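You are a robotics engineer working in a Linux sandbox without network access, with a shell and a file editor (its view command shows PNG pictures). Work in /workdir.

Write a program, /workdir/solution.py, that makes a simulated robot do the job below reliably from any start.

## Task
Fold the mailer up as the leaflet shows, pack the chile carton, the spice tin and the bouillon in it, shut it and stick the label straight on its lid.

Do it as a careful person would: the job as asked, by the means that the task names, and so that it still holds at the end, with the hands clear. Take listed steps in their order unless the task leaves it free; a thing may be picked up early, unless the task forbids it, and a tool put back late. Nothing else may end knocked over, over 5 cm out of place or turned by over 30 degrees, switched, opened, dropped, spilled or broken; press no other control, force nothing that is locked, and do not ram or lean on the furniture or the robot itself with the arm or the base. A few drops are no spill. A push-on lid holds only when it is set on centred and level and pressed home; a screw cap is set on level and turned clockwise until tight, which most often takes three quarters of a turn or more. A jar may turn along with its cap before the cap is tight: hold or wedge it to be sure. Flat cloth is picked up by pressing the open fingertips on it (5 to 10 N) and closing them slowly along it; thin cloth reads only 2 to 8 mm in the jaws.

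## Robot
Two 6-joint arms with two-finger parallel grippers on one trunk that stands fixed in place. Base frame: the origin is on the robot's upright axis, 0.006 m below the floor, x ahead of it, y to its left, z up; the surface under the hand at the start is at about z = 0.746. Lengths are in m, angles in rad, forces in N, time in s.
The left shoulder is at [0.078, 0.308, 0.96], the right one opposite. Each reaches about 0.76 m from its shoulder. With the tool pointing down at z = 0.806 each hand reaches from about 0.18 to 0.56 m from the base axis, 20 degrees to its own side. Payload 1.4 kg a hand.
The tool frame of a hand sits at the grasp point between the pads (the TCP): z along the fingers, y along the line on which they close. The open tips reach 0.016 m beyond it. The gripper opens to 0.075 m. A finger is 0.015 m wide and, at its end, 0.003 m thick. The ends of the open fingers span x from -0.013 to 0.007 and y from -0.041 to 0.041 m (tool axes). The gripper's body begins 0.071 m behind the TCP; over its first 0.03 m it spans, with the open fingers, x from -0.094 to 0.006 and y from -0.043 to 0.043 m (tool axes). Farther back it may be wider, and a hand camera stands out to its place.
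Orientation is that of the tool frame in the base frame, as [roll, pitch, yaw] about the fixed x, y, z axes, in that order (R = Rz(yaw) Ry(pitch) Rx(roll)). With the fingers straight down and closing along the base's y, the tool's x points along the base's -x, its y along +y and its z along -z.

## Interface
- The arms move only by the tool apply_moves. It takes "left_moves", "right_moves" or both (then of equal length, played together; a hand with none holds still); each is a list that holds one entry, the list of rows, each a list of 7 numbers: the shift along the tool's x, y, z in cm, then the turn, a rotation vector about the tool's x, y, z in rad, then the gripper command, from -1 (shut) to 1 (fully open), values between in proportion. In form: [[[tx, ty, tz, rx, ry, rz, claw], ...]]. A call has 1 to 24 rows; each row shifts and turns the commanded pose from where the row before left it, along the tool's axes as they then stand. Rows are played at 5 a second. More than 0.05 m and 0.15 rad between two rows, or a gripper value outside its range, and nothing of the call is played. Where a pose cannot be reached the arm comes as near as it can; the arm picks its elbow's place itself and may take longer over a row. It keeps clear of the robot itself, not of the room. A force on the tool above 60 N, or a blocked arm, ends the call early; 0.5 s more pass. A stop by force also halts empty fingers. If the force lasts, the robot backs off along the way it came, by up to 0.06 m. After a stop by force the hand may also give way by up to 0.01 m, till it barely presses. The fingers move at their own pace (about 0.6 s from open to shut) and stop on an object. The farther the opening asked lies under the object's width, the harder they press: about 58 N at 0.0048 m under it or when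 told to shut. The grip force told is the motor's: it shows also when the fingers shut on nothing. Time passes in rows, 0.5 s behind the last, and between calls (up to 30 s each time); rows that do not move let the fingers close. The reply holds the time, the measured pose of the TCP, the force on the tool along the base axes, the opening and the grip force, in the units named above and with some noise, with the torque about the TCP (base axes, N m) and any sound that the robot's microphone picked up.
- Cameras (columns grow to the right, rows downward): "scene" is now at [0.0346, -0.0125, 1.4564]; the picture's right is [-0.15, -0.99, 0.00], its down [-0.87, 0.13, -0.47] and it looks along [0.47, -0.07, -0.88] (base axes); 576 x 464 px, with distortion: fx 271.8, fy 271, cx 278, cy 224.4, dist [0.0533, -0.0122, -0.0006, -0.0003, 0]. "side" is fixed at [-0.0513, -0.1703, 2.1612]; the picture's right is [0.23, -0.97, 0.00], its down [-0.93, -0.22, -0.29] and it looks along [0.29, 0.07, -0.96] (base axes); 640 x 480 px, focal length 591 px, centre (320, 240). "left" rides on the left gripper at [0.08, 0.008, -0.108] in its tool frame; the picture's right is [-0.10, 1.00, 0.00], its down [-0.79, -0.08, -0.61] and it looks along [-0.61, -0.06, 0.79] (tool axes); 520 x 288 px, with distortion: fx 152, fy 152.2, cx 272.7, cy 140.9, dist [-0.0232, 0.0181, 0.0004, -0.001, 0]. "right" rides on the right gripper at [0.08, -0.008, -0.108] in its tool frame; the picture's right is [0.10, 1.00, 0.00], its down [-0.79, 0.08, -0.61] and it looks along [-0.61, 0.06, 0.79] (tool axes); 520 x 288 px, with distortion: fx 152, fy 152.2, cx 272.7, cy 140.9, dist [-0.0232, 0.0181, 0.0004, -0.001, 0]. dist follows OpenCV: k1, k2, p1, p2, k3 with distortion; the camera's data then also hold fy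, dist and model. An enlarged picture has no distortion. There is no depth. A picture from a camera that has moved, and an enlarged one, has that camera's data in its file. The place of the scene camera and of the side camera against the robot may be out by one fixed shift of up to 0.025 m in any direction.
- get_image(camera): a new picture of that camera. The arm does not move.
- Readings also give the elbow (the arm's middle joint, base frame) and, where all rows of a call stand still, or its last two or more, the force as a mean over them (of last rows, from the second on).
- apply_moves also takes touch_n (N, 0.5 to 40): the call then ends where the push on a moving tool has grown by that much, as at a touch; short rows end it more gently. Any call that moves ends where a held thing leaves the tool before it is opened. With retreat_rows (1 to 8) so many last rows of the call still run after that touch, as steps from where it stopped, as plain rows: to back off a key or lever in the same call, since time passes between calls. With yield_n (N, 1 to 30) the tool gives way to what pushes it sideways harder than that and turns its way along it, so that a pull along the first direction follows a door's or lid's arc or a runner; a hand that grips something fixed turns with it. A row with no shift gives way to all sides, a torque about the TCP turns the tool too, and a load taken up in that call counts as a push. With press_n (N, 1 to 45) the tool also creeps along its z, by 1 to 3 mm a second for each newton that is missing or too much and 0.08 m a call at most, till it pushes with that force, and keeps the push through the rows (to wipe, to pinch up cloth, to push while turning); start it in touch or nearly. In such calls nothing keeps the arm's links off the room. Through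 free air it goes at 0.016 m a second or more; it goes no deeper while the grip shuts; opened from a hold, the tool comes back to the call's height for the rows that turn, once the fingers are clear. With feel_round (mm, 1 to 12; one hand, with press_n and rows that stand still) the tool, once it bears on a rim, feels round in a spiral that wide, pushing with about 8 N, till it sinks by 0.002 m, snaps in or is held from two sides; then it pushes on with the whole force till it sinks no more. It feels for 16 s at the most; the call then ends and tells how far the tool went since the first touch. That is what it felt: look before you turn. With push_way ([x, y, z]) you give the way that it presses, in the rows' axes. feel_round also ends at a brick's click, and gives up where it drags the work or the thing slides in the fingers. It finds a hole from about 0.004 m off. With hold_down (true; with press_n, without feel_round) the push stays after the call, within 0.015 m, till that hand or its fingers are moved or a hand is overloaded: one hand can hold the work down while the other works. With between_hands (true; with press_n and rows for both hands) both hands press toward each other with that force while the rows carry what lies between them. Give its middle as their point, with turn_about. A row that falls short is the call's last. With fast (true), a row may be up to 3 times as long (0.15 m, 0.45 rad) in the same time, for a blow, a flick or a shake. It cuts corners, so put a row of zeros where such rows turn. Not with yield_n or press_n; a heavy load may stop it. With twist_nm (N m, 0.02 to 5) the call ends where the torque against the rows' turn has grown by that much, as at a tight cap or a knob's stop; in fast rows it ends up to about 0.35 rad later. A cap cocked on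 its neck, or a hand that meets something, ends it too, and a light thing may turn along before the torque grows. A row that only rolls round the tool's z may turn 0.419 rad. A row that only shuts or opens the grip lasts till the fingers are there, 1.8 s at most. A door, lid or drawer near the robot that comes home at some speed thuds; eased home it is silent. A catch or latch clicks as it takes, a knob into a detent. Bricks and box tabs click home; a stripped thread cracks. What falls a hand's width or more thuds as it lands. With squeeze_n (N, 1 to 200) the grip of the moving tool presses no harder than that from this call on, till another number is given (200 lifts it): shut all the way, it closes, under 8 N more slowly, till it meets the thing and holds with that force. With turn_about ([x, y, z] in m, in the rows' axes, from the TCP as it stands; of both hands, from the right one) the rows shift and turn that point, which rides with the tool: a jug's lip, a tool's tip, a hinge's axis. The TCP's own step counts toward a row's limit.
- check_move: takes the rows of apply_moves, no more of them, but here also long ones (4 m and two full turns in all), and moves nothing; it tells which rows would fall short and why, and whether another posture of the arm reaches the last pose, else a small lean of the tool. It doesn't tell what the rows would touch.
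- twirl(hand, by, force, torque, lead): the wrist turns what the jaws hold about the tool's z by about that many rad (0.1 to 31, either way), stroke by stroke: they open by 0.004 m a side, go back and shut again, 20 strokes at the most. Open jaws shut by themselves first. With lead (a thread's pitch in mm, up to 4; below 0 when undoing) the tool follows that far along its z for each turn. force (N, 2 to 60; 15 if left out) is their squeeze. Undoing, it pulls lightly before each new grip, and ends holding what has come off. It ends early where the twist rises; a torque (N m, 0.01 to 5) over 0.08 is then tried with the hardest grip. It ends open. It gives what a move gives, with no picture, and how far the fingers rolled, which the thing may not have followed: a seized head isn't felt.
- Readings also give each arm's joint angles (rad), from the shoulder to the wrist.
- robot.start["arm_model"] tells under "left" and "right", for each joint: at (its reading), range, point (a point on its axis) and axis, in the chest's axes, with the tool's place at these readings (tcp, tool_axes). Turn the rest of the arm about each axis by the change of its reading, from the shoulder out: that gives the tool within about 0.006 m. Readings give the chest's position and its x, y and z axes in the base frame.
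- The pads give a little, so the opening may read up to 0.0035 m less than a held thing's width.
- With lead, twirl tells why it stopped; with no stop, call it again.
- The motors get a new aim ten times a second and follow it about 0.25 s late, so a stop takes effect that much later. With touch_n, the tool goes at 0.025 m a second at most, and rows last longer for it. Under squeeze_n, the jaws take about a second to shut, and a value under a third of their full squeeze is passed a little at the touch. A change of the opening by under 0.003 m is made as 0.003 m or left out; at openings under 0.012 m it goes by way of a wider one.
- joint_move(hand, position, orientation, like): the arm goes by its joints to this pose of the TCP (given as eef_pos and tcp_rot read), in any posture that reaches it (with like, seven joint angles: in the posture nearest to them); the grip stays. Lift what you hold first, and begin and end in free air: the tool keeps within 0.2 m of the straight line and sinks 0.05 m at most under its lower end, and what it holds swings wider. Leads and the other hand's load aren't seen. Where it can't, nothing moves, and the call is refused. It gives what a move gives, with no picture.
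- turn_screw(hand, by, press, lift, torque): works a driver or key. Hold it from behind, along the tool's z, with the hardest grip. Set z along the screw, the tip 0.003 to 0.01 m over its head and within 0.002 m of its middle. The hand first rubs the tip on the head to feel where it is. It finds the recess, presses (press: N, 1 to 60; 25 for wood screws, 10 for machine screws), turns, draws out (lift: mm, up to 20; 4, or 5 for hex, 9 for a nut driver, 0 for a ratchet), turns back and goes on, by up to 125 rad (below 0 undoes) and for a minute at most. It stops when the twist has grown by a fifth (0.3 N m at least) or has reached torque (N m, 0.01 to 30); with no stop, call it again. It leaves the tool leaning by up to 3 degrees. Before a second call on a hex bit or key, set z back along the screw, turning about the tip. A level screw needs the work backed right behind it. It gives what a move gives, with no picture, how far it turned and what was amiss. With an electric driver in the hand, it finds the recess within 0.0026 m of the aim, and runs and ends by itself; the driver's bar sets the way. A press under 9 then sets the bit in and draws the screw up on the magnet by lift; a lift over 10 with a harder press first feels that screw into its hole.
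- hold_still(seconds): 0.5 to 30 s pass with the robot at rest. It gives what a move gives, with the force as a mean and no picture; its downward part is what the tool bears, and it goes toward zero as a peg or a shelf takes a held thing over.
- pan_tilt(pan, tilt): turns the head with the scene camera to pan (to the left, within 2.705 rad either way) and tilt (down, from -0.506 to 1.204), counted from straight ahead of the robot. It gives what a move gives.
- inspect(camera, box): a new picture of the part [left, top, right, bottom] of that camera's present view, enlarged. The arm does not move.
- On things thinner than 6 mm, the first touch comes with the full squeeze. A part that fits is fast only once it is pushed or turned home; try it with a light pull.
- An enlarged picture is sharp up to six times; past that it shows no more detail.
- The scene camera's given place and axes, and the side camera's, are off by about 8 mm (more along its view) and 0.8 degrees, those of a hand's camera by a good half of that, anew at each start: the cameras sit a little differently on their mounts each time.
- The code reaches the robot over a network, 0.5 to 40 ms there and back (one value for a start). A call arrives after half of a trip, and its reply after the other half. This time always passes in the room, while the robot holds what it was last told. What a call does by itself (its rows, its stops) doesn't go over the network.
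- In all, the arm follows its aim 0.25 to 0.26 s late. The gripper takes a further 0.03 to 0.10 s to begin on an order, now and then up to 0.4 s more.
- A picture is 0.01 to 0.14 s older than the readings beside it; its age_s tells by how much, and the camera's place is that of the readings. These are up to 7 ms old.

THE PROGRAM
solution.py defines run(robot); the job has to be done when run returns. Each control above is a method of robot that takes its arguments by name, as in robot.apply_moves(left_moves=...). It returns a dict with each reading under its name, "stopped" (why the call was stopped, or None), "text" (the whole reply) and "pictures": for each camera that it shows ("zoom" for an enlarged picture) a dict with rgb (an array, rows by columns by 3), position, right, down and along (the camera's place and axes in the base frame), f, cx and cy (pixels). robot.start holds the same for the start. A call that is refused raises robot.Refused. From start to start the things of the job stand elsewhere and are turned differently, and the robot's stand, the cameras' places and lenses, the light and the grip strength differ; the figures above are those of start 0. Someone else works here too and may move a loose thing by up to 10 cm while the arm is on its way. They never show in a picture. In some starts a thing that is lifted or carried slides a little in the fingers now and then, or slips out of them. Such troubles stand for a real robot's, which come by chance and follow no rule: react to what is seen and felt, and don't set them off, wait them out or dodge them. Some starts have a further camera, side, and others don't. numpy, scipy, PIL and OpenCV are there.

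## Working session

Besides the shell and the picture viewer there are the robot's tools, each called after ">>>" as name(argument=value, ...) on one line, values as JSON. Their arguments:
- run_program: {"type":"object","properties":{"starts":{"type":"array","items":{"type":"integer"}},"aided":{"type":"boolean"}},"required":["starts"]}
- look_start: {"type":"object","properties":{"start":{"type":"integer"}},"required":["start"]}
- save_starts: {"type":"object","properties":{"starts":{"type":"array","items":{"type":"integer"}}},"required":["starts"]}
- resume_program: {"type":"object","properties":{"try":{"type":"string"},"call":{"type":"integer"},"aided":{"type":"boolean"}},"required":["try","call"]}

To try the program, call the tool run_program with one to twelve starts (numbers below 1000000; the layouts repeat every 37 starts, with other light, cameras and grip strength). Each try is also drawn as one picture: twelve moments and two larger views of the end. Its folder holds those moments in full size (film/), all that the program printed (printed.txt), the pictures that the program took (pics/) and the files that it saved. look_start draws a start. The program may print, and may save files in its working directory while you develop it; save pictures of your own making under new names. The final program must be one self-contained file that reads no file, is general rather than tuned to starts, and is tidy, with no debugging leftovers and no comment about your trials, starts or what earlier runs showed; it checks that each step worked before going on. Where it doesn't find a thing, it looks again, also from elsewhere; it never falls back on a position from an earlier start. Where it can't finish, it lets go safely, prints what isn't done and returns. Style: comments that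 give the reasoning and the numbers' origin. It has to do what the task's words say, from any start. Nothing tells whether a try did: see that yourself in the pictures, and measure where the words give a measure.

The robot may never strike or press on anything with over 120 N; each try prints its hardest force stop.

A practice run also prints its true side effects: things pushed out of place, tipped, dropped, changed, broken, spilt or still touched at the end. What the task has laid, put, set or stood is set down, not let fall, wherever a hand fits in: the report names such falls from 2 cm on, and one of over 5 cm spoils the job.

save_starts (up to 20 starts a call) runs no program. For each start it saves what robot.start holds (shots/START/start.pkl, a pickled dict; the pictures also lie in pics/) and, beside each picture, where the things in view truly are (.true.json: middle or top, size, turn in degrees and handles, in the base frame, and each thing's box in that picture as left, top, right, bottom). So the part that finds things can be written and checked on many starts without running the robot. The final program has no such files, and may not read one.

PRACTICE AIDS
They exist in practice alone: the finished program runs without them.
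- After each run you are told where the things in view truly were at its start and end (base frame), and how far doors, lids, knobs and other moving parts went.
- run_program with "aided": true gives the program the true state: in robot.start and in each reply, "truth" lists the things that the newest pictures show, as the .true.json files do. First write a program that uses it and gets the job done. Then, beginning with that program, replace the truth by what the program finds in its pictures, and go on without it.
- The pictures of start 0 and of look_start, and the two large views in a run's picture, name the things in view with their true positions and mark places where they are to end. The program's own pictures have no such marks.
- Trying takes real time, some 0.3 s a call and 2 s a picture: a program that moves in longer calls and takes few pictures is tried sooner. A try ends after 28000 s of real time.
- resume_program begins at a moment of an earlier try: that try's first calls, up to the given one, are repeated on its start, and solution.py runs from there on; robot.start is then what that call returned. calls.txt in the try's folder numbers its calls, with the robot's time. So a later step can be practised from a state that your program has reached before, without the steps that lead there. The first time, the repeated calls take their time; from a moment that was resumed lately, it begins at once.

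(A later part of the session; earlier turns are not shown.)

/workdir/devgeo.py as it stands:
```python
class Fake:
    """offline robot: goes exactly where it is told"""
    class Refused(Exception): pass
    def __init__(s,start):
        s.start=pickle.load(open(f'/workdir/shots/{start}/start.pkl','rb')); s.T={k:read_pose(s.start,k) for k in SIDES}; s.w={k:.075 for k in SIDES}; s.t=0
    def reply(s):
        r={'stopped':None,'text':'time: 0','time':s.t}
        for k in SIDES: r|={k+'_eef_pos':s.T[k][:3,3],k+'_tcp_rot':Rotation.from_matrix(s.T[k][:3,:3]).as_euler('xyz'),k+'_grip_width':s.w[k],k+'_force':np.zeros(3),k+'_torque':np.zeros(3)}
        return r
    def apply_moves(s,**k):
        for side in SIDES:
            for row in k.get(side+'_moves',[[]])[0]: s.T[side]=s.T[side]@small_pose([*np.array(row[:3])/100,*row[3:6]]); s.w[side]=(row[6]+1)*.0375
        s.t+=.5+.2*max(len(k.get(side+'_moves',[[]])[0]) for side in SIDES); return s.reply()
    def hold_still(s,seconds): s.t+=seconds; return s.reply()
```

View /workdir/tmp/a.png

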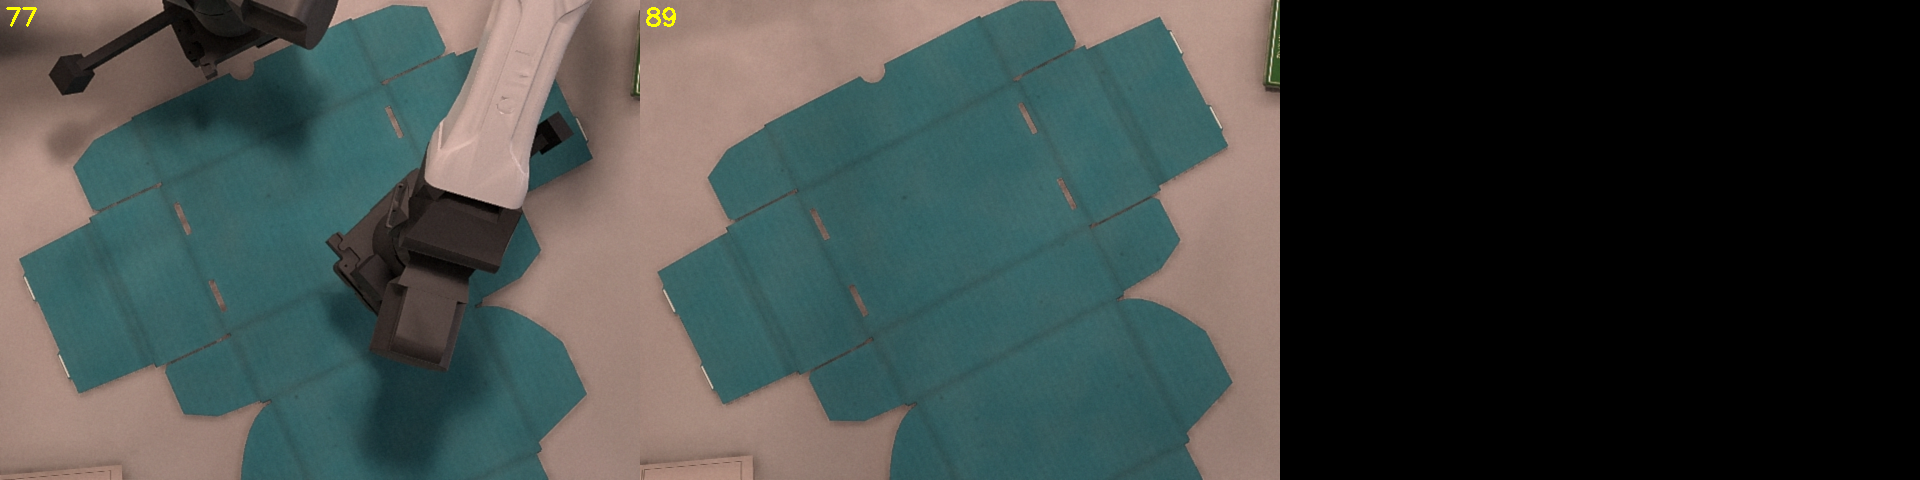

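```bash
cd /workdir && wc -l src/*.py dev.py devjob.py devgeo.py && ls exp | head -50
```

```text
  124 src/10_kin.py
  219 src/15_arm.py
   53 src/20_see.py
  123 src/25_blank.py
   55 src/30_mailer.py
  134 src/35_plan.py
  100 src/45_job.py
  193 src/50_fold.py
  115 dev.py
   30 devjob.py
   14 devgeo.py
 1160 total
cal0.py
e1.py
e10.py
e11.py
e2.py
e3.py
e4.py
e5.py
e6.py
e7.py
e8.py
e9.py
f1.py
f2.py
f3.py
```

```bash
cd /workdir && cat src/10_kin.py src/15_arm.py
```

```text
import cv2
import numpy as np
from scipy.optimize import least_squares
from scipy.spatial.transform import Rotation

SIDES = ("left", "right")
EX, EY, EZ = np.eye(3)
MM = 0.001
DEG = np.pi / 180


class Trouble(Exception):
    """A step has failed and could not be put right."""


# ---------------------------------------------------------------- geometry

def unit(v):
    v = np.asarray(v, float)
    return v / np.linalg.norm(v)


def turn(axis, angle):
    """Rotation matrix about a unit axis."""
    x, y, z = axis
    k = np.array([[0, -z, y], [z, 0, -x], [-y, x, 0]])
    return np.eye(3) + np.sin(angle) * k + (1 - np.cos(angle)) * (k @ k)


def frame(rot=None, pos=(0, 0, 0)):
    out = np.eye(4)
    if rot is not None:
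        out[:3, :3] = rot
    out[:3, 3] = pos
    return out


def inverse(pose):
    return frame(pose[:3, :3].T, -pose[:3, :3].T @ pose[:3, 3])


def carry(pose, points):
    """Points given in the frame `pose`, expressed in its parent frame."""
    return np.asarray(points, float) @ pose[:3, :3].T + pose[:3, 3]


def rotvec(rot):
    return cv2.Rodrigues(np.ascontiguousarray(rot))[0].ravel()


def small_pose(v):
    """Pose from a shift (first three numbers) and a rotation vector."""
    return frame(cv2.Rodrigues(np.array(v[3:6], float))[0], v[:3])


def blend(a, b, t):
    spin = Rotation.from_matrix(a[:3, :3].T @ b[:3, :3]).as_rotvec()
    return frame(a[:3, :3] @ Rotation.from_rotvec(t * spin).as_matrix(), (1 - t) * a[:3, 3] + t * b[:3, 3])


def shifted(pose, shift):
    return frame(pose[:3, :3], pose[:3, 3] + shift)


def wrap(angle, period=2 * np.pi):
    return (angle + period / 2) % period - period / 2


# -------------------------------------------------------------- kinematics

class Chain:
    """One arm's six joints, built from robot.start["arm_model"]."""

    USED = [0, 1, 3, 4, 5, 6]       # the model's third joint is a dummy
    # In this posture the upper arm is upright and the rest points straight ahead.
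    HOME = np.array([0, 0, np.pi / 2, 0, np.pi / 2, 0])

    def __init__(self, model, chest):
        self.limits = np.array(model["range"])[self.USED]
        self.zero = np.array(model["at"])[self.USED]
        self.points = np.array(model["point"])[self.USED] + chest
        self.axes = np.array([unit(model["axis"][i]) for i in self.USED])
        tool = Rotation.from_matrix(np.array(model["tool_axes"]).T).as_matrix()
        self.tool = frame(tool, np.array(model["tcp"]) + chest)
        self.tool, self.points, self.axes = self.links(self.HOME)
        self.zero = self.HOME
        self.wrist = carry(inverse(self.tool), [self.points[4, 0], *self.points[5, 1:]])

    def links(self, q):
        """Tool pose, and a point and the axis of each joint."""
        rot, pos, points, axes = np.eye(3), np.zeros(3), [], []
        for point, axis, angle in zip(self.points, self.axes, q - self.zero):
            points.append(rot @ point + pos)
            axes.append(rot @ axis)
            rot = rot @ turn(axis, angle)
            pos = points[-1] - rot @ point
        return frame(rot, pos) @ self.tool, np.array(points), np.array(axes)

    def pose(self, q):
        return self.links(q)[0]

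    def solve(self, pose):
        """Elbow-up joint angles for a pose, and the least margin (rad) to a limit; below 0 is out of reach."""
        base, shoulder, elbow, pitch, yaw = self.points[:5]
        wrist = carry(pose, self.wrist)
        heading = np.arctan2(wrist[1] - base[1], wrist[0] - base[0])
        rot = turn(EZ, -heading) @ pose[:3, :3]
        dip, swing = np.arctan2(-rot[2, 2], rot[0, 2]), np.arcsin(np.clip(rot[1, 2], -1, 1))
        rest = turn(EZ, -swing) @ turn(EY, -dip) @ rot @ self.tool[:3, :3].T
        roll = np.arctan2(rest[2, 1], rest[1, 1])
        short = yaw[0] - pitch[0]
        out = np.hypot(*(wrist - base)[:2]) - (shoulder[0] - base[0]) - short * np.cos(dip)
        up = wrist[2] - shoulder[2] + short * np.sin(dip)
        upper, fore, span = elbow[2] - shoulder[2], np.linalg.norm(pitch - elbow), np.hypot(out, up)
        cosine = (span ** 2 - upper ** 2 - fore ** 2) / (2 * upper * fore)
        bend = np.arccos(np.clip(cosine, -1, 1))
        lean = np.arctan2(out, up) - np.arctan2(fore * np.sin(bend), upper + fore * np.cos(bend))
        crook = bend + np.arctan2(pitch[2] - elbow[2], pitch[0] - elbow[0])
        q = np.array([heading * self.axes[0, 2], lean, crook, dip - lean - crook + np.pi / 2,
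                      np.pi / 2 + swing * self.axes[4, 2], roll * self.axes[5, 0]])
        margin = min(np.min(q - self.limits[:, 0]), np.min(self.limits[:, 1] - q), 4 * (0.97 - cosine))
        return q, margin


# Every hand pose below is that of the middle of the fingers' end, in the tool's axes.
TIP = frame(pos=(1 * MM, 0, 16 * MM))

# A moving joint trails its command by about this much (rad), which is its friction over its stiffness.
FRICTION_LAG = np.array([4, 21, 12, 11, 13, 11]) * MM
STIFFNESS = np.array([80, 80, 80, 10, 10, 10])       # N m a rad, from the force readings when pressing on the table

# Expected size of each error of an arm: a shift and a turn of each of its six links (a joint's zero is the
# turn about its axis), joint zeros, play, sag per N m of gravity, and the shift and turn of the camera's mount.
ERROR_SIZES = np.concatenate([np.tile([0.0015] * 3 + [0.008] * 3, 6), [0.015, 0.015, 0.02, 0.04, 0.04, 0.04],
                              [0.003] * 6, [1e-6, 0.0015, 0.0015, 0.008, 0.008, 1e-6], [0.004] * 3 + [0.008] * 3])
MOUNT_ERROR = slice(54, 60)


class Arm:
    """What is known of one arm: its errors, its last reading and the command it holds."""

    def __init__(self, side, start):
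        self.side = side
        self.sign = 1 if side == "right" else -1        # its side along the mailer's x
        self.chain = Chain(start["arm_model"][side], np.array(start["chest position"]))
        self.set_errors(np.zeros(len(ERROR_SIZES)))
        self.lag = FRICTION_LAG.copy()
        self.way = np.zeros(6)      # which way each joint was last driven, -1 to 1
        self.trim = np.zeros(6)     # what the readings asked to be added to the command
        self.push = np.zeros(3)     # the force (N) that the fingertips are to exert
        self.claw = 1.0
        self.read(start)
        self.adopt()

    def read(self, reply):
        rot = Rotation.from_euler("xyz", reply[self.side + "_tcp_rot"]).as_matrix()
        self.told = frame(rot, reply[self.side + "_eef_pos"])
        self.q = self.chain.solve(self.told)[0]
        self.width = reply[self.side + "_grip_width"]
        self.force = np.array(reply.get(self.side + "_mean force", reply[self.side + "_force"]))

    def adopt(self):
        """Take the measured pose as the commanded one, as the robot does after a stop."""
        self.command, self.aim, self.goal = self.told, self.q, self.pose
        self.way, self.trim, self.push = np.zeros(6), np.zeros(6), np.zeros(3)

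    def set_errors(self, errors):
        self.errors = errors
        self.bends = [frame(pos=point) @ small_pose(v) @ frame(pos=-point)
                      for point, v in zip(self.chain.points, errors[:36].reshape(6, 6))]

    def weight_torques(self, q):
        """Gravity's torque at each joint, from rough link masses (kg); the calibration scales it."""
        tool, points, axes = self.chain.links(q)
        places = np.array([points[0], (points[1] + points[2]) / 2, (points[2] + points[3]) / 2, points[4],
                           carry(tool, self.chain.wrist), carry(tool, [-0.04, 0, -0.08])])
        masses = np.triu(np.tile([0, 1.4, 1.0, 0.45, 0.35, 0.7], (6, 1)))
        levers = masses @ places - masses.sum(1)[:, None] * points
        return 9.81 * (axes[:, 1] * levers[:, 0] - axes[:, 0] * levers[:, 1])

    def true_pose(self, q, way=0, torques=None):
        """Where the fingertips truly are at these joint readings."""
        zeros, play, sag = self.errors[36:54].reshape(3, 6)
        angles = q + zeros + play * way + sag * (self.weight_torques(q) if torques is None else torques)
        pose = np.eye(4)
        for bend, point, axis, angle in zip(self.bends, self.chain.points, self.chain.axes, angles - self.chain.zero):
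            rot = turn(axis, angle)
            pose = pose @ bend @ frame(rot, point - rot @ point)
        return pose @ self.chain.tool @ TIP

    @property
    def pose(self):
        return self.true_pose(self.q, self.way)

    def angles_for(self, pose, way=0):
        """The joint readings at which the fingertips are truly at this pose, and their margin to the limits."""
        nominal = pose @ inverse(TIP)
        for _ in range(3):
            q = self.chain.solve(nominal)[0]
            nominal = pose @ inverse(self.true_pose(q, way)) @ self.chain.pose(q)
        return self.chain.solve(nominal)

    def row_to(self, q):
        """The row that brings the joints to q: each is led by its friction lag the way it is going."""
        self.way = np.clip(self.way + (q - self.aim) / 0.002, -1, 1)
        self.aim = q
        tool, points, axes = self.chain.links(q)
        torques = np.cross(axes, (tool @ TIP)[:3, 3] - points) @ self.push
        lead = self.lag * self.way + self.trim + torques / STIFFNESS
        pose = self.chain.pose(np.clip(q + lead, *(self.chain.limits + (0.02, -0.02)).T))
        step, self.command = inverse(self.command) @ pose, pose
        spin = Rotation.from_matrix(step[:3, :3]).as_rotvec()
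        return [*map(float, 100 * step[:3, 3]), *map(float, spin), float(self.claw)]


def halves(row):
    """Two rows that together make this one."""
    shift, spin = np.array(row[:3]) / 2, np.array(row[3:6]) / 2
    later = Rotation.from_rotvec(-spin).apply(shift)
    return [[*map(float, part), *map(float, spin), row[6]] for part in (shift, later)]


def pointing(along, edge):
    """Tool axes with the fingers pointing along one direction and their straight edge (camera side) toward another."""
    z = unit(along)
    x = unit(edge - z * (z @ edge))
    return np.column_stack([x, np.cross(z, x), z])


def claw_for(opening):
    return float(np.clip(opening / 0.0375 - 1, -1, 1))


class Step:
    """A pose for the fingertips, the force (N) and the opening (m) they are to have there, and the fewest rows to it."""

    def __init__(self, pose, push=None, opening=None, rows=1, folds=None):
        self.pose, self.push, self.opening, self.rows, self.folds = pose, push, opening, rows, folds


class Hands:
    """Moves both arms along paths of true fingertip poses."""

    def __init__(self, robot):
        self.robot = robot
        self.arms = {side: Arm(side, robot.start) for side in SIDES}
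        self.left, self.right = self.arms["left"], self.arms["right"]
        self.clicks = 0

    def play(self, rows, **options):
        reply = self.robot.apply_moves(**{arm.side + "_moves": [r] for arm, r in rows.items()}, **options)
        self.clicks += "click" in reply["text"]
        for arm in self.arms.values():
            arm.read(reply)
        if reply["stopped"]:
            for arm in rows:
                arm.adopt()
        short = [arm for arm in rows if arm.side + " hand out of reach" in reply["text"]]
        for arm in short:
            self.restate(arm)
        return reply["stopped"] or ("out of reach" if short else None)

    def restate(self, arm):
        """After a row that fell short the robot's commanded pose is unknown: give it outright."""
        angles = Rotation.from_matrix(arm.told[:3, :3]).as_euler("xyz")
        arm.adopt()
        try:
            arm.read(self.robot.joint_move(hand=arm.side, position=arm.told[:3, 3].tolist(), orientation=angles.tolist()))
        except self.robot.Refused:
            pass

    def press(self, forces, rows=3):
        """Build up or let off the force (N, base axes) that each arm exerts where it stands."""
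        return self.move({arm: Step(arm.goal, push=force, rows=rows) for arm, force in forces.items()})

    def move(self, paths, pace=0.025, by_joints=False, rest=2, **options):
        """Take each arm through its steps (equally many for each), at up to `pace` m a row; tell why it stopped."""
        paths = {arm: [s if isinstance(s, Step) else Step(s) for s in (path if isinstance(path, list) else [path])]
                 for arm, path in paths.items()}
        rows = {arm: [] for arm in paths}
        for steps in zip(*paths.values()):
            legs = [(arm, step, arm.angles_for(step.pose, arm.way)[0]) for arm, step in zip(paths, steps)]
            count = 1
            for arm, step, angles in legs:
                # A row may turn 0.15 rad; 0.1 leaves room for the friction leads changing sides.
                gap = inverse(arm.goal) @ step.pose
                spin = max(np.linalg.norm(rotvec(gap[:3, :3])), *np.abs(angles - arm.aim))
                count = max(count, step.rows, np.linalg.norm(gap[:3, 3]) / pace, spin / 0.1)
            count = int(np.ceil(count))
            for arm, step, angles in legs:
                aim, push, claw = arm.aim, arm.push, arm.claw
                if np.allclose(step.pose, arm.goal):
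                    angles = aim
                for t in np.arange(1, count + 1) / count:
                    if step.push is not None:
                        arm.push = push + t * (step.push - push)
                    if step.opening is not None:
                        arm.claw = claw + t * (claw_for(step.opening) - claw)
                    if by_joints or angles is aim:
                        rows[arm].append(arm.row_to(aim + t * (angles - aim)))
                    else:
                        rows[arm].append(arm.row_to(arm.angles_for(blend(arm.goal, step.pose, t), arm.way)[0]))
                arm.goal = step.pose
        for arm in rows:
            rows[arm] += [[0.0] * 6 + [float(arm.claw)]] * rest
        return self.play_all(rows, **options)

    def play_all(self, rows, **options):
        """Play any number of rows, halving those that are too long for one."""
        steps, todo = [], list(zip(*rows.values()))
        while todo:
            step = todo.pop(0)
            if all(np.linalg.norm(row[:3]) < 4.9 and np.linalg.norm(row[3:6]) < 0.148 for row in step):
                steps.append(step)
            else:
                todo[:0] = zip(*map(halves, step))
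        for first in range(0, len(steps), 24):
            stopped = self.play(dict(zip(rows, map(list, zip(*steps[first:first + 24])))), **options)
            if stopped:
                return stopped
        return None

    def settle(self, *arms, within=0.8 * MM, tries=3):
        """In free air: correct the command by the readings until the fingertips are where they should be."""
        for _ in range(tries):
            off = [arm for arm in arms if np.linalg.norm(arm.pose[:3, 3] - arm.goal[:3, 3]) > within]
            if not off:
                return
            for arm in off:
                error = arm.aim - arm.q
                moves = np.abs(error) > 0.0012
                onward = moves & (error * arm.way > 0)
                arm.trim = np.clip(np.where(onward, arm.trim + error, np.where(moves, 0, arm.trim)), -0.03, 0.03)
                arm.way = np.where(moves & ~onward, np.sign(error), arm.way)
            self.play_all({arm: [arm.row_to(arm.aim), arm.row_to(arm.aim)] for arm in off})

    def grip(self, openings, rows=4, **options):
        """Open the fingers of each arm to a width (m)."""
        for arm, opening in openings.items():
            arm.claw = claw_for(opening)
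        return self.play({arm: [[0.0] * 6 + [arm.claw]] * rows for arm in openings}, **options)
```

```bash
cd /workdir && cat src/20_see.py src/25_blank.py src/30_mailer.py src/35_plan.py
```

```text
# ------------------------------------------------------------------ pictures

class View:
    """A picture with its camera. `pose` may be replaced by a better one than the camera told."""

    def __init__(self, picture):
        self.rgb = picture["rgb"].astype(np.float32)
        axes = np.column_stack([picture[key] for key in ("right", "down", "along")])
        self.told = frame(Rotation.from_matrix(axes).as_matrix(), picture["position"])
        self.pose = self.told
        self.focal = np.array([picture["f"], picture.get("fy", picture["f"])])
        self.centre = np.array([picture["cx"], picture["cy"]]) - 0.5     # pixel centres lie at halves
        self.dist = np.array(picture.get("dist", np.zeros(5)), float)
        self.size = np.array(self.rgb.shape[1::-1])

    def balance(self):
        """Take out the colour cast: the brightest tenth of a picture of the table is the pale grey top."""
        colours = self.rgb[::3, ::3].reshape(-1, 3)
        light = colours.sum(1)
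        white = np.median(colours[light >= np.percentile(light, 90)], axis=0)
        self.rgb *= white[1] / white
        return self

    def project(self, points, pose=None):
        """Pixels of points; those behind or far beside the camera fall outside the picture."""
        local = carry(inverse(self.pose if pose is None else pose), points)
        depth = np.maximum(local[..., 2], 0.3 * np.hypot(local[..., 0], local[..., 1]) + 1e-9)
        x, y = local[..., 0] / depth, local[..., 1] / depth
        k1, k2, p1, p2, k3 = self.dist
        r2 = x * x + y * y
        gain = 1 + r2 * (k1 + r2 * (k2 + r2 * k3))
        bent = [x * gain + 2 * p1 * x * y + p2 * (r2 + 2 * x * x), y * gain + p1 * (r2 + 2 * y * y) + 2 * p2 * x * y]
        return np.stack(bent, -1) * self.focal + self.centre

    def rays(self, pixels):
        """Directions in the base frame, scaled to a depth of one."""
        flat = ((np.asarray(pixels, float) - self.centre) / self.focal).reshape(-1, 1, 2)
        flat = cv2.undistortPointsIter(flat, np.eye(3), self.dist, None, None, (cv2.TERM_CRITERIA_COUNT, 30, 0))[:, 0]
        return np.column_stack([flat, np.ones(len(flat))]) @ self.pose[:3, :3].T

    def at_height(self, pixels, z):
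        rays = self.rays(pixels)
        return self.pose[:3, 3] + rays * ((z - self.pose[2, 3]) / rays[:, 2:])

    def shows(self, pixels, border=1):
        return np.all((pixels >= border) & (pixels <= self.size - 1 - border), axis=-1)

    def sample(self, pixels, image=None):
        """Bilinear values at a rows x columns x 2 array of pixels."""
        pixels = np.clip(pixels, -9, 9999).astype(np.float32)
        return cv2.remap(self.rgb if image is None else image, pixels[..., 0], pixels[..., 1], cv2.INTER_LINEAR)


# ------------------------------------------------------------ the flat blank

# The mailer's frame: origin in the middle of its floor, x to the right, y toward the lid, z up. The card is 3 mm
# thick. This is the right half of its outline (mm), measured in enlarged pictures.
CARD = 3 * MM
OUTLINE = np.array([
    (10.5, -129.4), (100, -129.4), (100, -127.4), (138, -124.8), (162.5, -111.8), (162.5, -73), (159, -70.5),
    (166, -68), (166, -63.7), (234.7, -60.5), (234.7, 60.5), (166, 63.7), (166, 68), (159, 70.5), (162.5, 73),
    (162.5, 111.8), (138, 124.8), (100, 127.4), (92, 129.5), (92, 133.7), (104, 136), (115.7, 143.2), (131, 161.3),
    (146, 187), (146, 234.4), (92, 253), (92, 259), (87, 259), (87, 296), (85.4, 304), (80.7, 310.7), (74, 315.3),
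    (66, 316.9), (0, 316.9)]) * MM


def outline_points():
    """Points every 4 mm on the long edges of the blank's upper face, with their outward normals."""
    points, normals = [], []
    for a, b in zip(OUTLINE, OUTLINE[1:]):
        length = np.linalg.norm(b - a)
        if length < 11 * MM:
            continue
        dx, dy = (b - a) / length
        for x, y in a + np.outer(np.arange(4 * MM, length - 3 * MM, 4 * MM), (dx, dy)):
            if x > 0.23 and 0.018 < abs(y) < 0.052:     # the locking tabs stand out here
                continue
            points += [(x, y, CARD / 2), (-x, y, CARD / 2)]
            normals += [(dy, -dx, 0), (-dy, -dx, 0)]
    return np.array(points), np.array(normals)


EDGE_POINTS, EDGE_NORMALS = outline_points()


def card_edges(view, points, normals, reach):
    """Seek the step from teal card to pale table across each outline point, within `reach` pixels.

    Gives which were found, their pixels and the search directions."""
    pixels = view.project(points)
    along = view.project(points + np.cross(normals, EZ) * MM) - pixels
    across = along[:, ::-1] * (-1, 1) / (np.linalg.norm(along, axis=1, keepdims=True) + 1e-12)
    across *= np.sign(np.sum((view.project(points + normals * MM) - pixels) * across, axis=1, keepdims=True))
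    steps = np.arange(-reach - 3, reach + 3.1, 0.5)
    line = pixels[:, None] + steps[None, :, None] * across[:, None]
    red, green, _ = np.moveaxis(view.sample(line), -1, 0)
    teal = (green - red) / (green + red + 8)
    first = np.argmax(teal[:, :-12] - teal[:, 12:] + teal[:, 4:-8] - teal[:, 8:-4], axis=1)
    rows, last = np.arange(len(first)), first + 12
    # Green less red is linear in the light, so its half-way point is the edge however blurred the picture is.
    window = (green - red)[rows[:, None], first[:, None] + np.arange(13)]
    inside, outside = window[:, :2].mean(1, keepdims=True), window[:, -2:].mean(1, keepdims=True)
    share = np.clip((window - outside) / (inside - outside + 1e-6), 0, 1)
    offset = steps[first] + (share.sum(1) - 0.5) / 2
    found = (view.shows(line[rows, first]) & view.shows(line[rows, last]) & (teal[rows, first] > 0.15)
             & (np.abs(teal[rows, last]) < 0.08) & (red[rows, last] > 1.5 * red[rows, first]))
    return found, pixels + offset[:, None] * across, across


def locate_camera(view, mailer, reaches=(24, 14, 8, 4, 3)):
    """Move view.pose until the flat blank's outline lies on its picture.

    Gives the covariance of that pose (as for small_pose), or None if too little of the outline fits."""
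    points, normals = carry(mailer, EDGE_POINTS), EDGE_NORMALS @ mailer[:3, :3].T
    guess, change = view.pose, np.zeros(6)
    pull = np.array([8] * 3 + [3] * 3)       # a weak pull toward the guess, for views of a single edge
    for reach in reaches:
        found, pixels, across = card_edges(view, points, normals, reach)
        if found.sum() < 60:
            return None

        def misses(v):
            gaps = view.project(points[found], guess @ small_pose(v)) - pixels[found]
            return np.concatenate([np.sum(gaps * across[found], axis=1), pull * v])

        fit = least_squares(misses, change, loss="cauchy", f_scale=reach / 6, x_scale=0.01, max_nfev=25)
        change = fit.x
        view.pose = guess @ small_pose(change)
    if np.percentile(np.abs(fit.fun), 80) > 0.9:
        return None
    return np.linalg.inv(fit.jac.T @ fit.jac) * 0.6 ** 2      # neighbouring points err alike: count 0.6 px each


def finger_apex(views, near):
    """The pixel of the shut fingers' end: they are what stays dark in all of a hand's pictures."""
    left, top = int(near[0]) - 20, int(near[1]) - 14
    light = np.percentile([view.rgb[top:top + 34, left:left + 41, 1] for view in views], 80, axis=0)
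    light = cv2.resize(light, None, fx=8, fy=8, interpolation=cv2.INTER_LINEAR)
    limit = (np.percentile(light[-40:], 10) + np.percentile(light[:40], 20)) / 2
    _, labels, stats, _ = cv2.connectedComponentsWithStats((light < limit).astype(np.uint8))
    rows, columns = np.nonzero(labels == 1 + np.argmax(stats[1:, cv2.CC_STAT_AREA]))
    return np.array([left + (columns[rows < rows.min() + 16].mean() + 0.5) / 8, top + rows.min() / 8]) - 0.5


def fit_errors(shots, mailer, tips):
    """Find both arms' errors and the blank's pose from hand pictures of it.

    A shot is (arm, joint readings, ways, camera mount, the camera's pose against the blank, its covariance);
    tips gives for each arm a list of (point on the fingers, its ray in the camera)."""
    arms = list(tips)
    slack = np.diag([0.0004] * 3 + [0.0025] * 3) ** 2       # what the error model leaves out
    weights = [np.linalg.cholesky(np.linalg.inv(shot[5] + slack)).T for shot in shots]
    torques = [shot[0].weight_torques(shot[1]) for shot in shots]
    mounts = {shot[0]: shot[3] for shot in shots}

    def placed(x):
        return mailer @ small_pose([*(0.02 * x[-4:-1]), 0, 0, 0.05 * x[-1]])

    def misses(x):
        out = [x]
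        for arm, errors in zip(arms, x[:-4].reshape(len(arms), -1) * ERROR_SIZES):
            arm.set_errors(errors)
            for point, ray in tips[arm]:
                seen = carry(inverse(mounts[arm] @ small_pose(errors[MOUNT_ERROR])), point)
                out.append((seen - ray * seen[2])[:2] / 0.0003)
        blank = placed(x)
        for (arm, q, way, mount, camera, _), weight, torque in zip(shots, weights, torques):
            gap = inverse(blank @ camera) @ arm.true_pose(q, way, torque) @ mount @ small_pose(arm.errors[MOUNT_ERROR])
            out.append(weight @ np.concatenate([gap[:3, 3], rotvec(gap[:3, :3])]))
        return np.concatenate(out)

    fit = least_squares(misses, np.zeros(len(arms) * len(ERROR_SIZES) + 4), method="lm", ftol=1e-4)
    left_over = misses(fit.x)[-6 * len(shots):].reshape(-1, 6)
    return placed(fit.x), np.linalg.norm(left_over, axis=1)


# ------------------------------------------------------- the mailer's panels

def oblong(x0, x1, y0, y1):
    return [(x0, y0), (x1, y0), (x1, y1), (x0, y1)]


def list_panels():
    """For each panel: its parent, a point on their crease, the way it lies from there, and its corners (flat, mm)."""
    panels = {
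        "floor": (None, (0, 0), EX, oblong(-103.3, 103.3, -66.5, 66.5)),
        "front wall": ("floor", (0, -66.5), -EY, oblong(-100, 100, -129.4, -66.5)),
        "back wall": ("floor", (0, 66.5), EY, oblong(-100, 100, 66.5, 129.5)),
        "lid": ("back wall", (0, 129.5), EY, oblong(-92, 92, 129.5, 259)),
        "tuck flap": ("lid", (0, 259), EY, [(-87, 259), (87, 259), (87, 299), (80.7, 310.7), (69, 316.9),
                                            (-69, 316.9), (-80.7, 310.7), (-87, 299)])}
    ear = np.array([(100, 70.5), (162.5, 70.5), (162.5, 111.8), (138, 124.8), (100, 127.4)])
    wing = [(92, 133.7), (104, 136), (115.7, 143.2), (131, 161.3), (146, 187), (146, 234.4), (92, 253)]
    for side, sign in (("left ", -1), ("right ", 1)):
        for name, parent, crease, corners in (
                ("front ear", "front wall", 100, ear * (1, -1)), ("back ear", "back wall", 100, ear),
                ("outer wall", "floor", 103.3, oblong(103.3, 166.3, -68, 68)),
                ("wall top", side + "outer wall", 166.3, oblong(166.3, 173.2, -63.7, 63.7)),
                ("inner wall", side + "wall top", 173.2, [(173.2, -63.4), (234.7, -60.5), (234.7, 60.5), (173.2, 63.4)]),
                ("lid wing", "lid", 92, wing)):
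            panels[side + name] = (parent, (sign * crease, 0), sign * EX, np.multiply(corners, (sign, 1)))
    return {name: (parent, np.append(crease, 0) * MM, np.cross(way, EZ), np.pad(corners, ((0, 0), (0, 1))) * MM)
            for name, (parent, crease, way, corners) in panels.items()}


PANELS = list_panels()


class Mailer:
    """Where the mailer is and how far each crease is folded (degrees)."""

    def __init__(self, pose, angles=None):
        self.pose = pose
        self.angles = dict.fromkeys(PANELS, 0.0) | (angles or {})

    def frames(self):
        """For each panel, the pose that takes its flat coordinates to the base frame."""
        frames = {None: self.pose}
        for name, (parent, crease, axis, _) in PANELS.items():
            rot = turn(axis, self.angles[name] * DEG)
            frames[name] = frames[parent] @ frame(rot, crease - rot @ crease)
        return frames

    def hand(self, at, rot, part=(0, 0, 0)):
        """The hand's pose with a part of it (mm from the middle of the tips) at a point (mm, the mailer's axes)."""
        return self.pose @ frame(rot, np.multiply(at, MM)) @ frame(pos=np.multiply(part, -MM))

    def way(self, vector):
        return self.pose[:3, :3] @ np.asarray(vector, float)


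# ------------------------------------------------------------- keeping clear

def hand_surface():
    """Points (m) all over a shut hand and its camera, and for each the finger it moves with (-1, 1; 0 for none)."""
    points = []
    for back in (8, 16, 26, 36, 46, 54, 64, 76):        # each finger is a plate with one straight and one slanting edge
        slant, thick = np.interp(back, (0, 54, 64), (-6, -58, -94)), np.interp(back, (0, 16, 66), (2.3, 5.5, 25))
        points += [(x, side * y, -back, side) for x in np.linspace(slant, 6, int((6 - slant) / 13) + 2)
                   for side in (-1, 1) for y in (0, thick)]
    points += [(x, y, -back, 0) for back in (87, 102, 117) for x in np.linspace(-95, 5, 8) for y in np.linspace(-44, 44, 7)
               if back == 87 or abs(y) == 44 or x in (-95, 5)]
    points += [(x, y, -back, 0) for x in (68, 85, 102) for y in (-28, -9, 9, 28) for back in (116, 135, 155)]
    points += [(x, y, -130, 0) for x in (20, 36, 52) for y in (-15, 15)]
    return np.array(points)[:, :3] * MM, np.array(points)[:, 3:] * EY / 2


HAND_POINTS, HAND_SPREAD = hand_surface()
# Balls (tool axes; centre and radius) that cover a hand, for keeping the arms apart. With those of the wrist
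# and forearm in arm_balls they were sized to agree with check_move.
HAND_BALLS = np.array([(0, 0, 0, 12), (-25, 0, -40, 33), (-75, 19, -75, 27), (-75, -19, -75, 27), (-10, 16, -80, 31),
                       (-10, -16, -80, 31), (86, 0, -125, 24), (36, 0, -120, 20), (-44, 0, -130, 34),
                       (-45, 0, -175, 34)]) * MM
WRIST_BALLS = slice(8, None)


def arm_balls(arm, q):
    tool, joints, _ = arm.chain.links(q)
    motor = joints[4] + 0.85 * (joints[4] - carry(tool, arm.chain.wrist))
    others = [joints[3], motor, (3 * joints[3] + joints[2]) / 4, (joints[3] + joints[2]) / 2]
    return np.vstack([carry(tool, HAND_BALLS[:, :3]), others]), np.append(HAND_BALLS[:, 3], (0.049, 0.03, 0.03, 0.03))


def sides_of(corners):
    """Outward normals of a convex polygon's sides, and their distances from the origin."""
    corners = corners[:, :2]
    runs = np.roll(corners, -1, axis=0) - corners
    normals = runs[:, ::-1] * (1, -1) / np.linalg.norm(runs, axis=1, keepdims=True)
    normals *= np.sign(np.sum((corners - corners.mean(0)) * normals, axis=1, keepdims=True))
    return normals, np.sum(corners * normals, axis=1)


PANEL_SIDES = {name: sides_of(panel[3]) for name, panel in PANELS.items()}


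class Block:
    """A box-shaped thing: its pose and half its size."""

    def __init__(self, pose, size):
        self.pose, self.half = pose, np.divide(size, 2)

    def distance(self, points):
        beyond = np.abs(carry(inverse(self.pose), points)) - self.half
        return np.linalg.norm(np.maximum(beyond, 0), axis=-1) + np.minimum(beyond.max(-1), 0)


class Flap:
    """A panel of the mailer where it stands."""

    def __init__(self, name, pose):
        self.name, self.back = name, inverse(pose)

    def distance(self, points):
        local, (normals, offsets) = carry(self.back, points), PANEL_SIDES[self.name]
        return np.hypot(np.maximum((local[:, :2] @ normals.T - offsets).max(1), 0), local[:, 2]) - CARD / 2


def raised_flaps(mailer, folds=None):
    frames = Mailer(mailer.pose, mailer.angles | (folds or {})).frames()
    return [Flap(name, frames[name]) for name, panel in PANELS.items()
            if carry(frames[name], panel[3])[:, 2].max() > mailer.pose[2, 3] + 8 * MM]


# The plate that carries the arms juts out over the table.
PLATE = Block(frame(pos=(0, 0, 0.908)), (0.32, 1.1, 0.024))


def shortfall(gaps, wanted):
    """By how many mm the nearest gap is under the wanted one; further such gaps add a little, to show the way out."""
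    short = np.maximum(wanted - gaps / MM, 0)
    return short.max(initial=0) + 0.03 * short.sum()


class Room:
    """All that the arms have to keep clear of."""

    def __init__(self, mailer, table):
        self.mailer, self.table, self.things = mailer, table, {}

    def strains(self, arm, pose, q, opening, flaps, others, touch=()):
        """How much (about mm) an arm in this posture lacks of the wanted gaps. `others` are the other arm's balls;
        the fingers' front 40 mm may touch the things and flaps named in `touch`."""
        balls, radii = arm_balls(arm, q)
        points = np.vstack([carry(pose, HAND_POINTS + opening * HAND_SPREAD), balls[WRIST_BALLS]])
        sizes = np.append(np.zeros(len(HAND_POINTS)), radii[WRIST_BALLS])
        behind = np.append(HAND_POINTS[:, 2] < -40 * MM, radii[WRIST_BALLS] > 0)
        out = {"table": shortfall((points[:, 2] - sizes)[behind] - self.table, 12),
               "plate": shortfall(PLATE.distance(balls) - radii, 14),
               "arm": shortfall((np.linalg.norm(balls[:, None] - others[0], axis=-1) - others[1]).min(1) - radii, 22)}
        for name, thing in [*self.things.items(), *((flap.name, flap) for flap in flaps)]:
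            gaps = thing.distance(points) - sizes
            out[name] = max(out.get(name, 0), shortfall(gaps[behind] if name in touch else gaps, 8))
        return out


def search(cost, free, start=None):
    """The values of the `free` settings, each (preferred, least, most), that cost least: a pattern search from
    the preferred ones, and from random ones as long as these leave a real strain."""
    best, low, high = np.array(list(free.values()), float).reshape(-1, 3).T
    preferred, span, random = best.copy(), high - low, np.random.default_rng(0)

    def total(values):
        return cost(dict(zip(free, values))) + 4 * np.sum(((values - preferred) / span) ** 2)

    def descend(values):
        least = total(values)
        for share in (0.2, 0.1, 0.05, 0.025):
            moved = least > 0.3
            while moved:
                moved = False
                for change in np.vstack([np.diag(span), -np.diag(span)]) * share:
                    tried = np.clip(values + change, low, high)
                    if (tried != values).any() and (worth := total(tried)) < least - 0.02:
                        values, least, moved = tried, worth, True
        return least, values

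    least, best = descend(preferred if start is None else np.array([start[name] for name in free]))
    for _ in range(2):
        if least > 7:
            worth, values = descend(min(random.uniform(low, high, (40, len(span))), key=total))
            if worth < least:
                least, best = worth, values
    return dict(zip(free, best))
```

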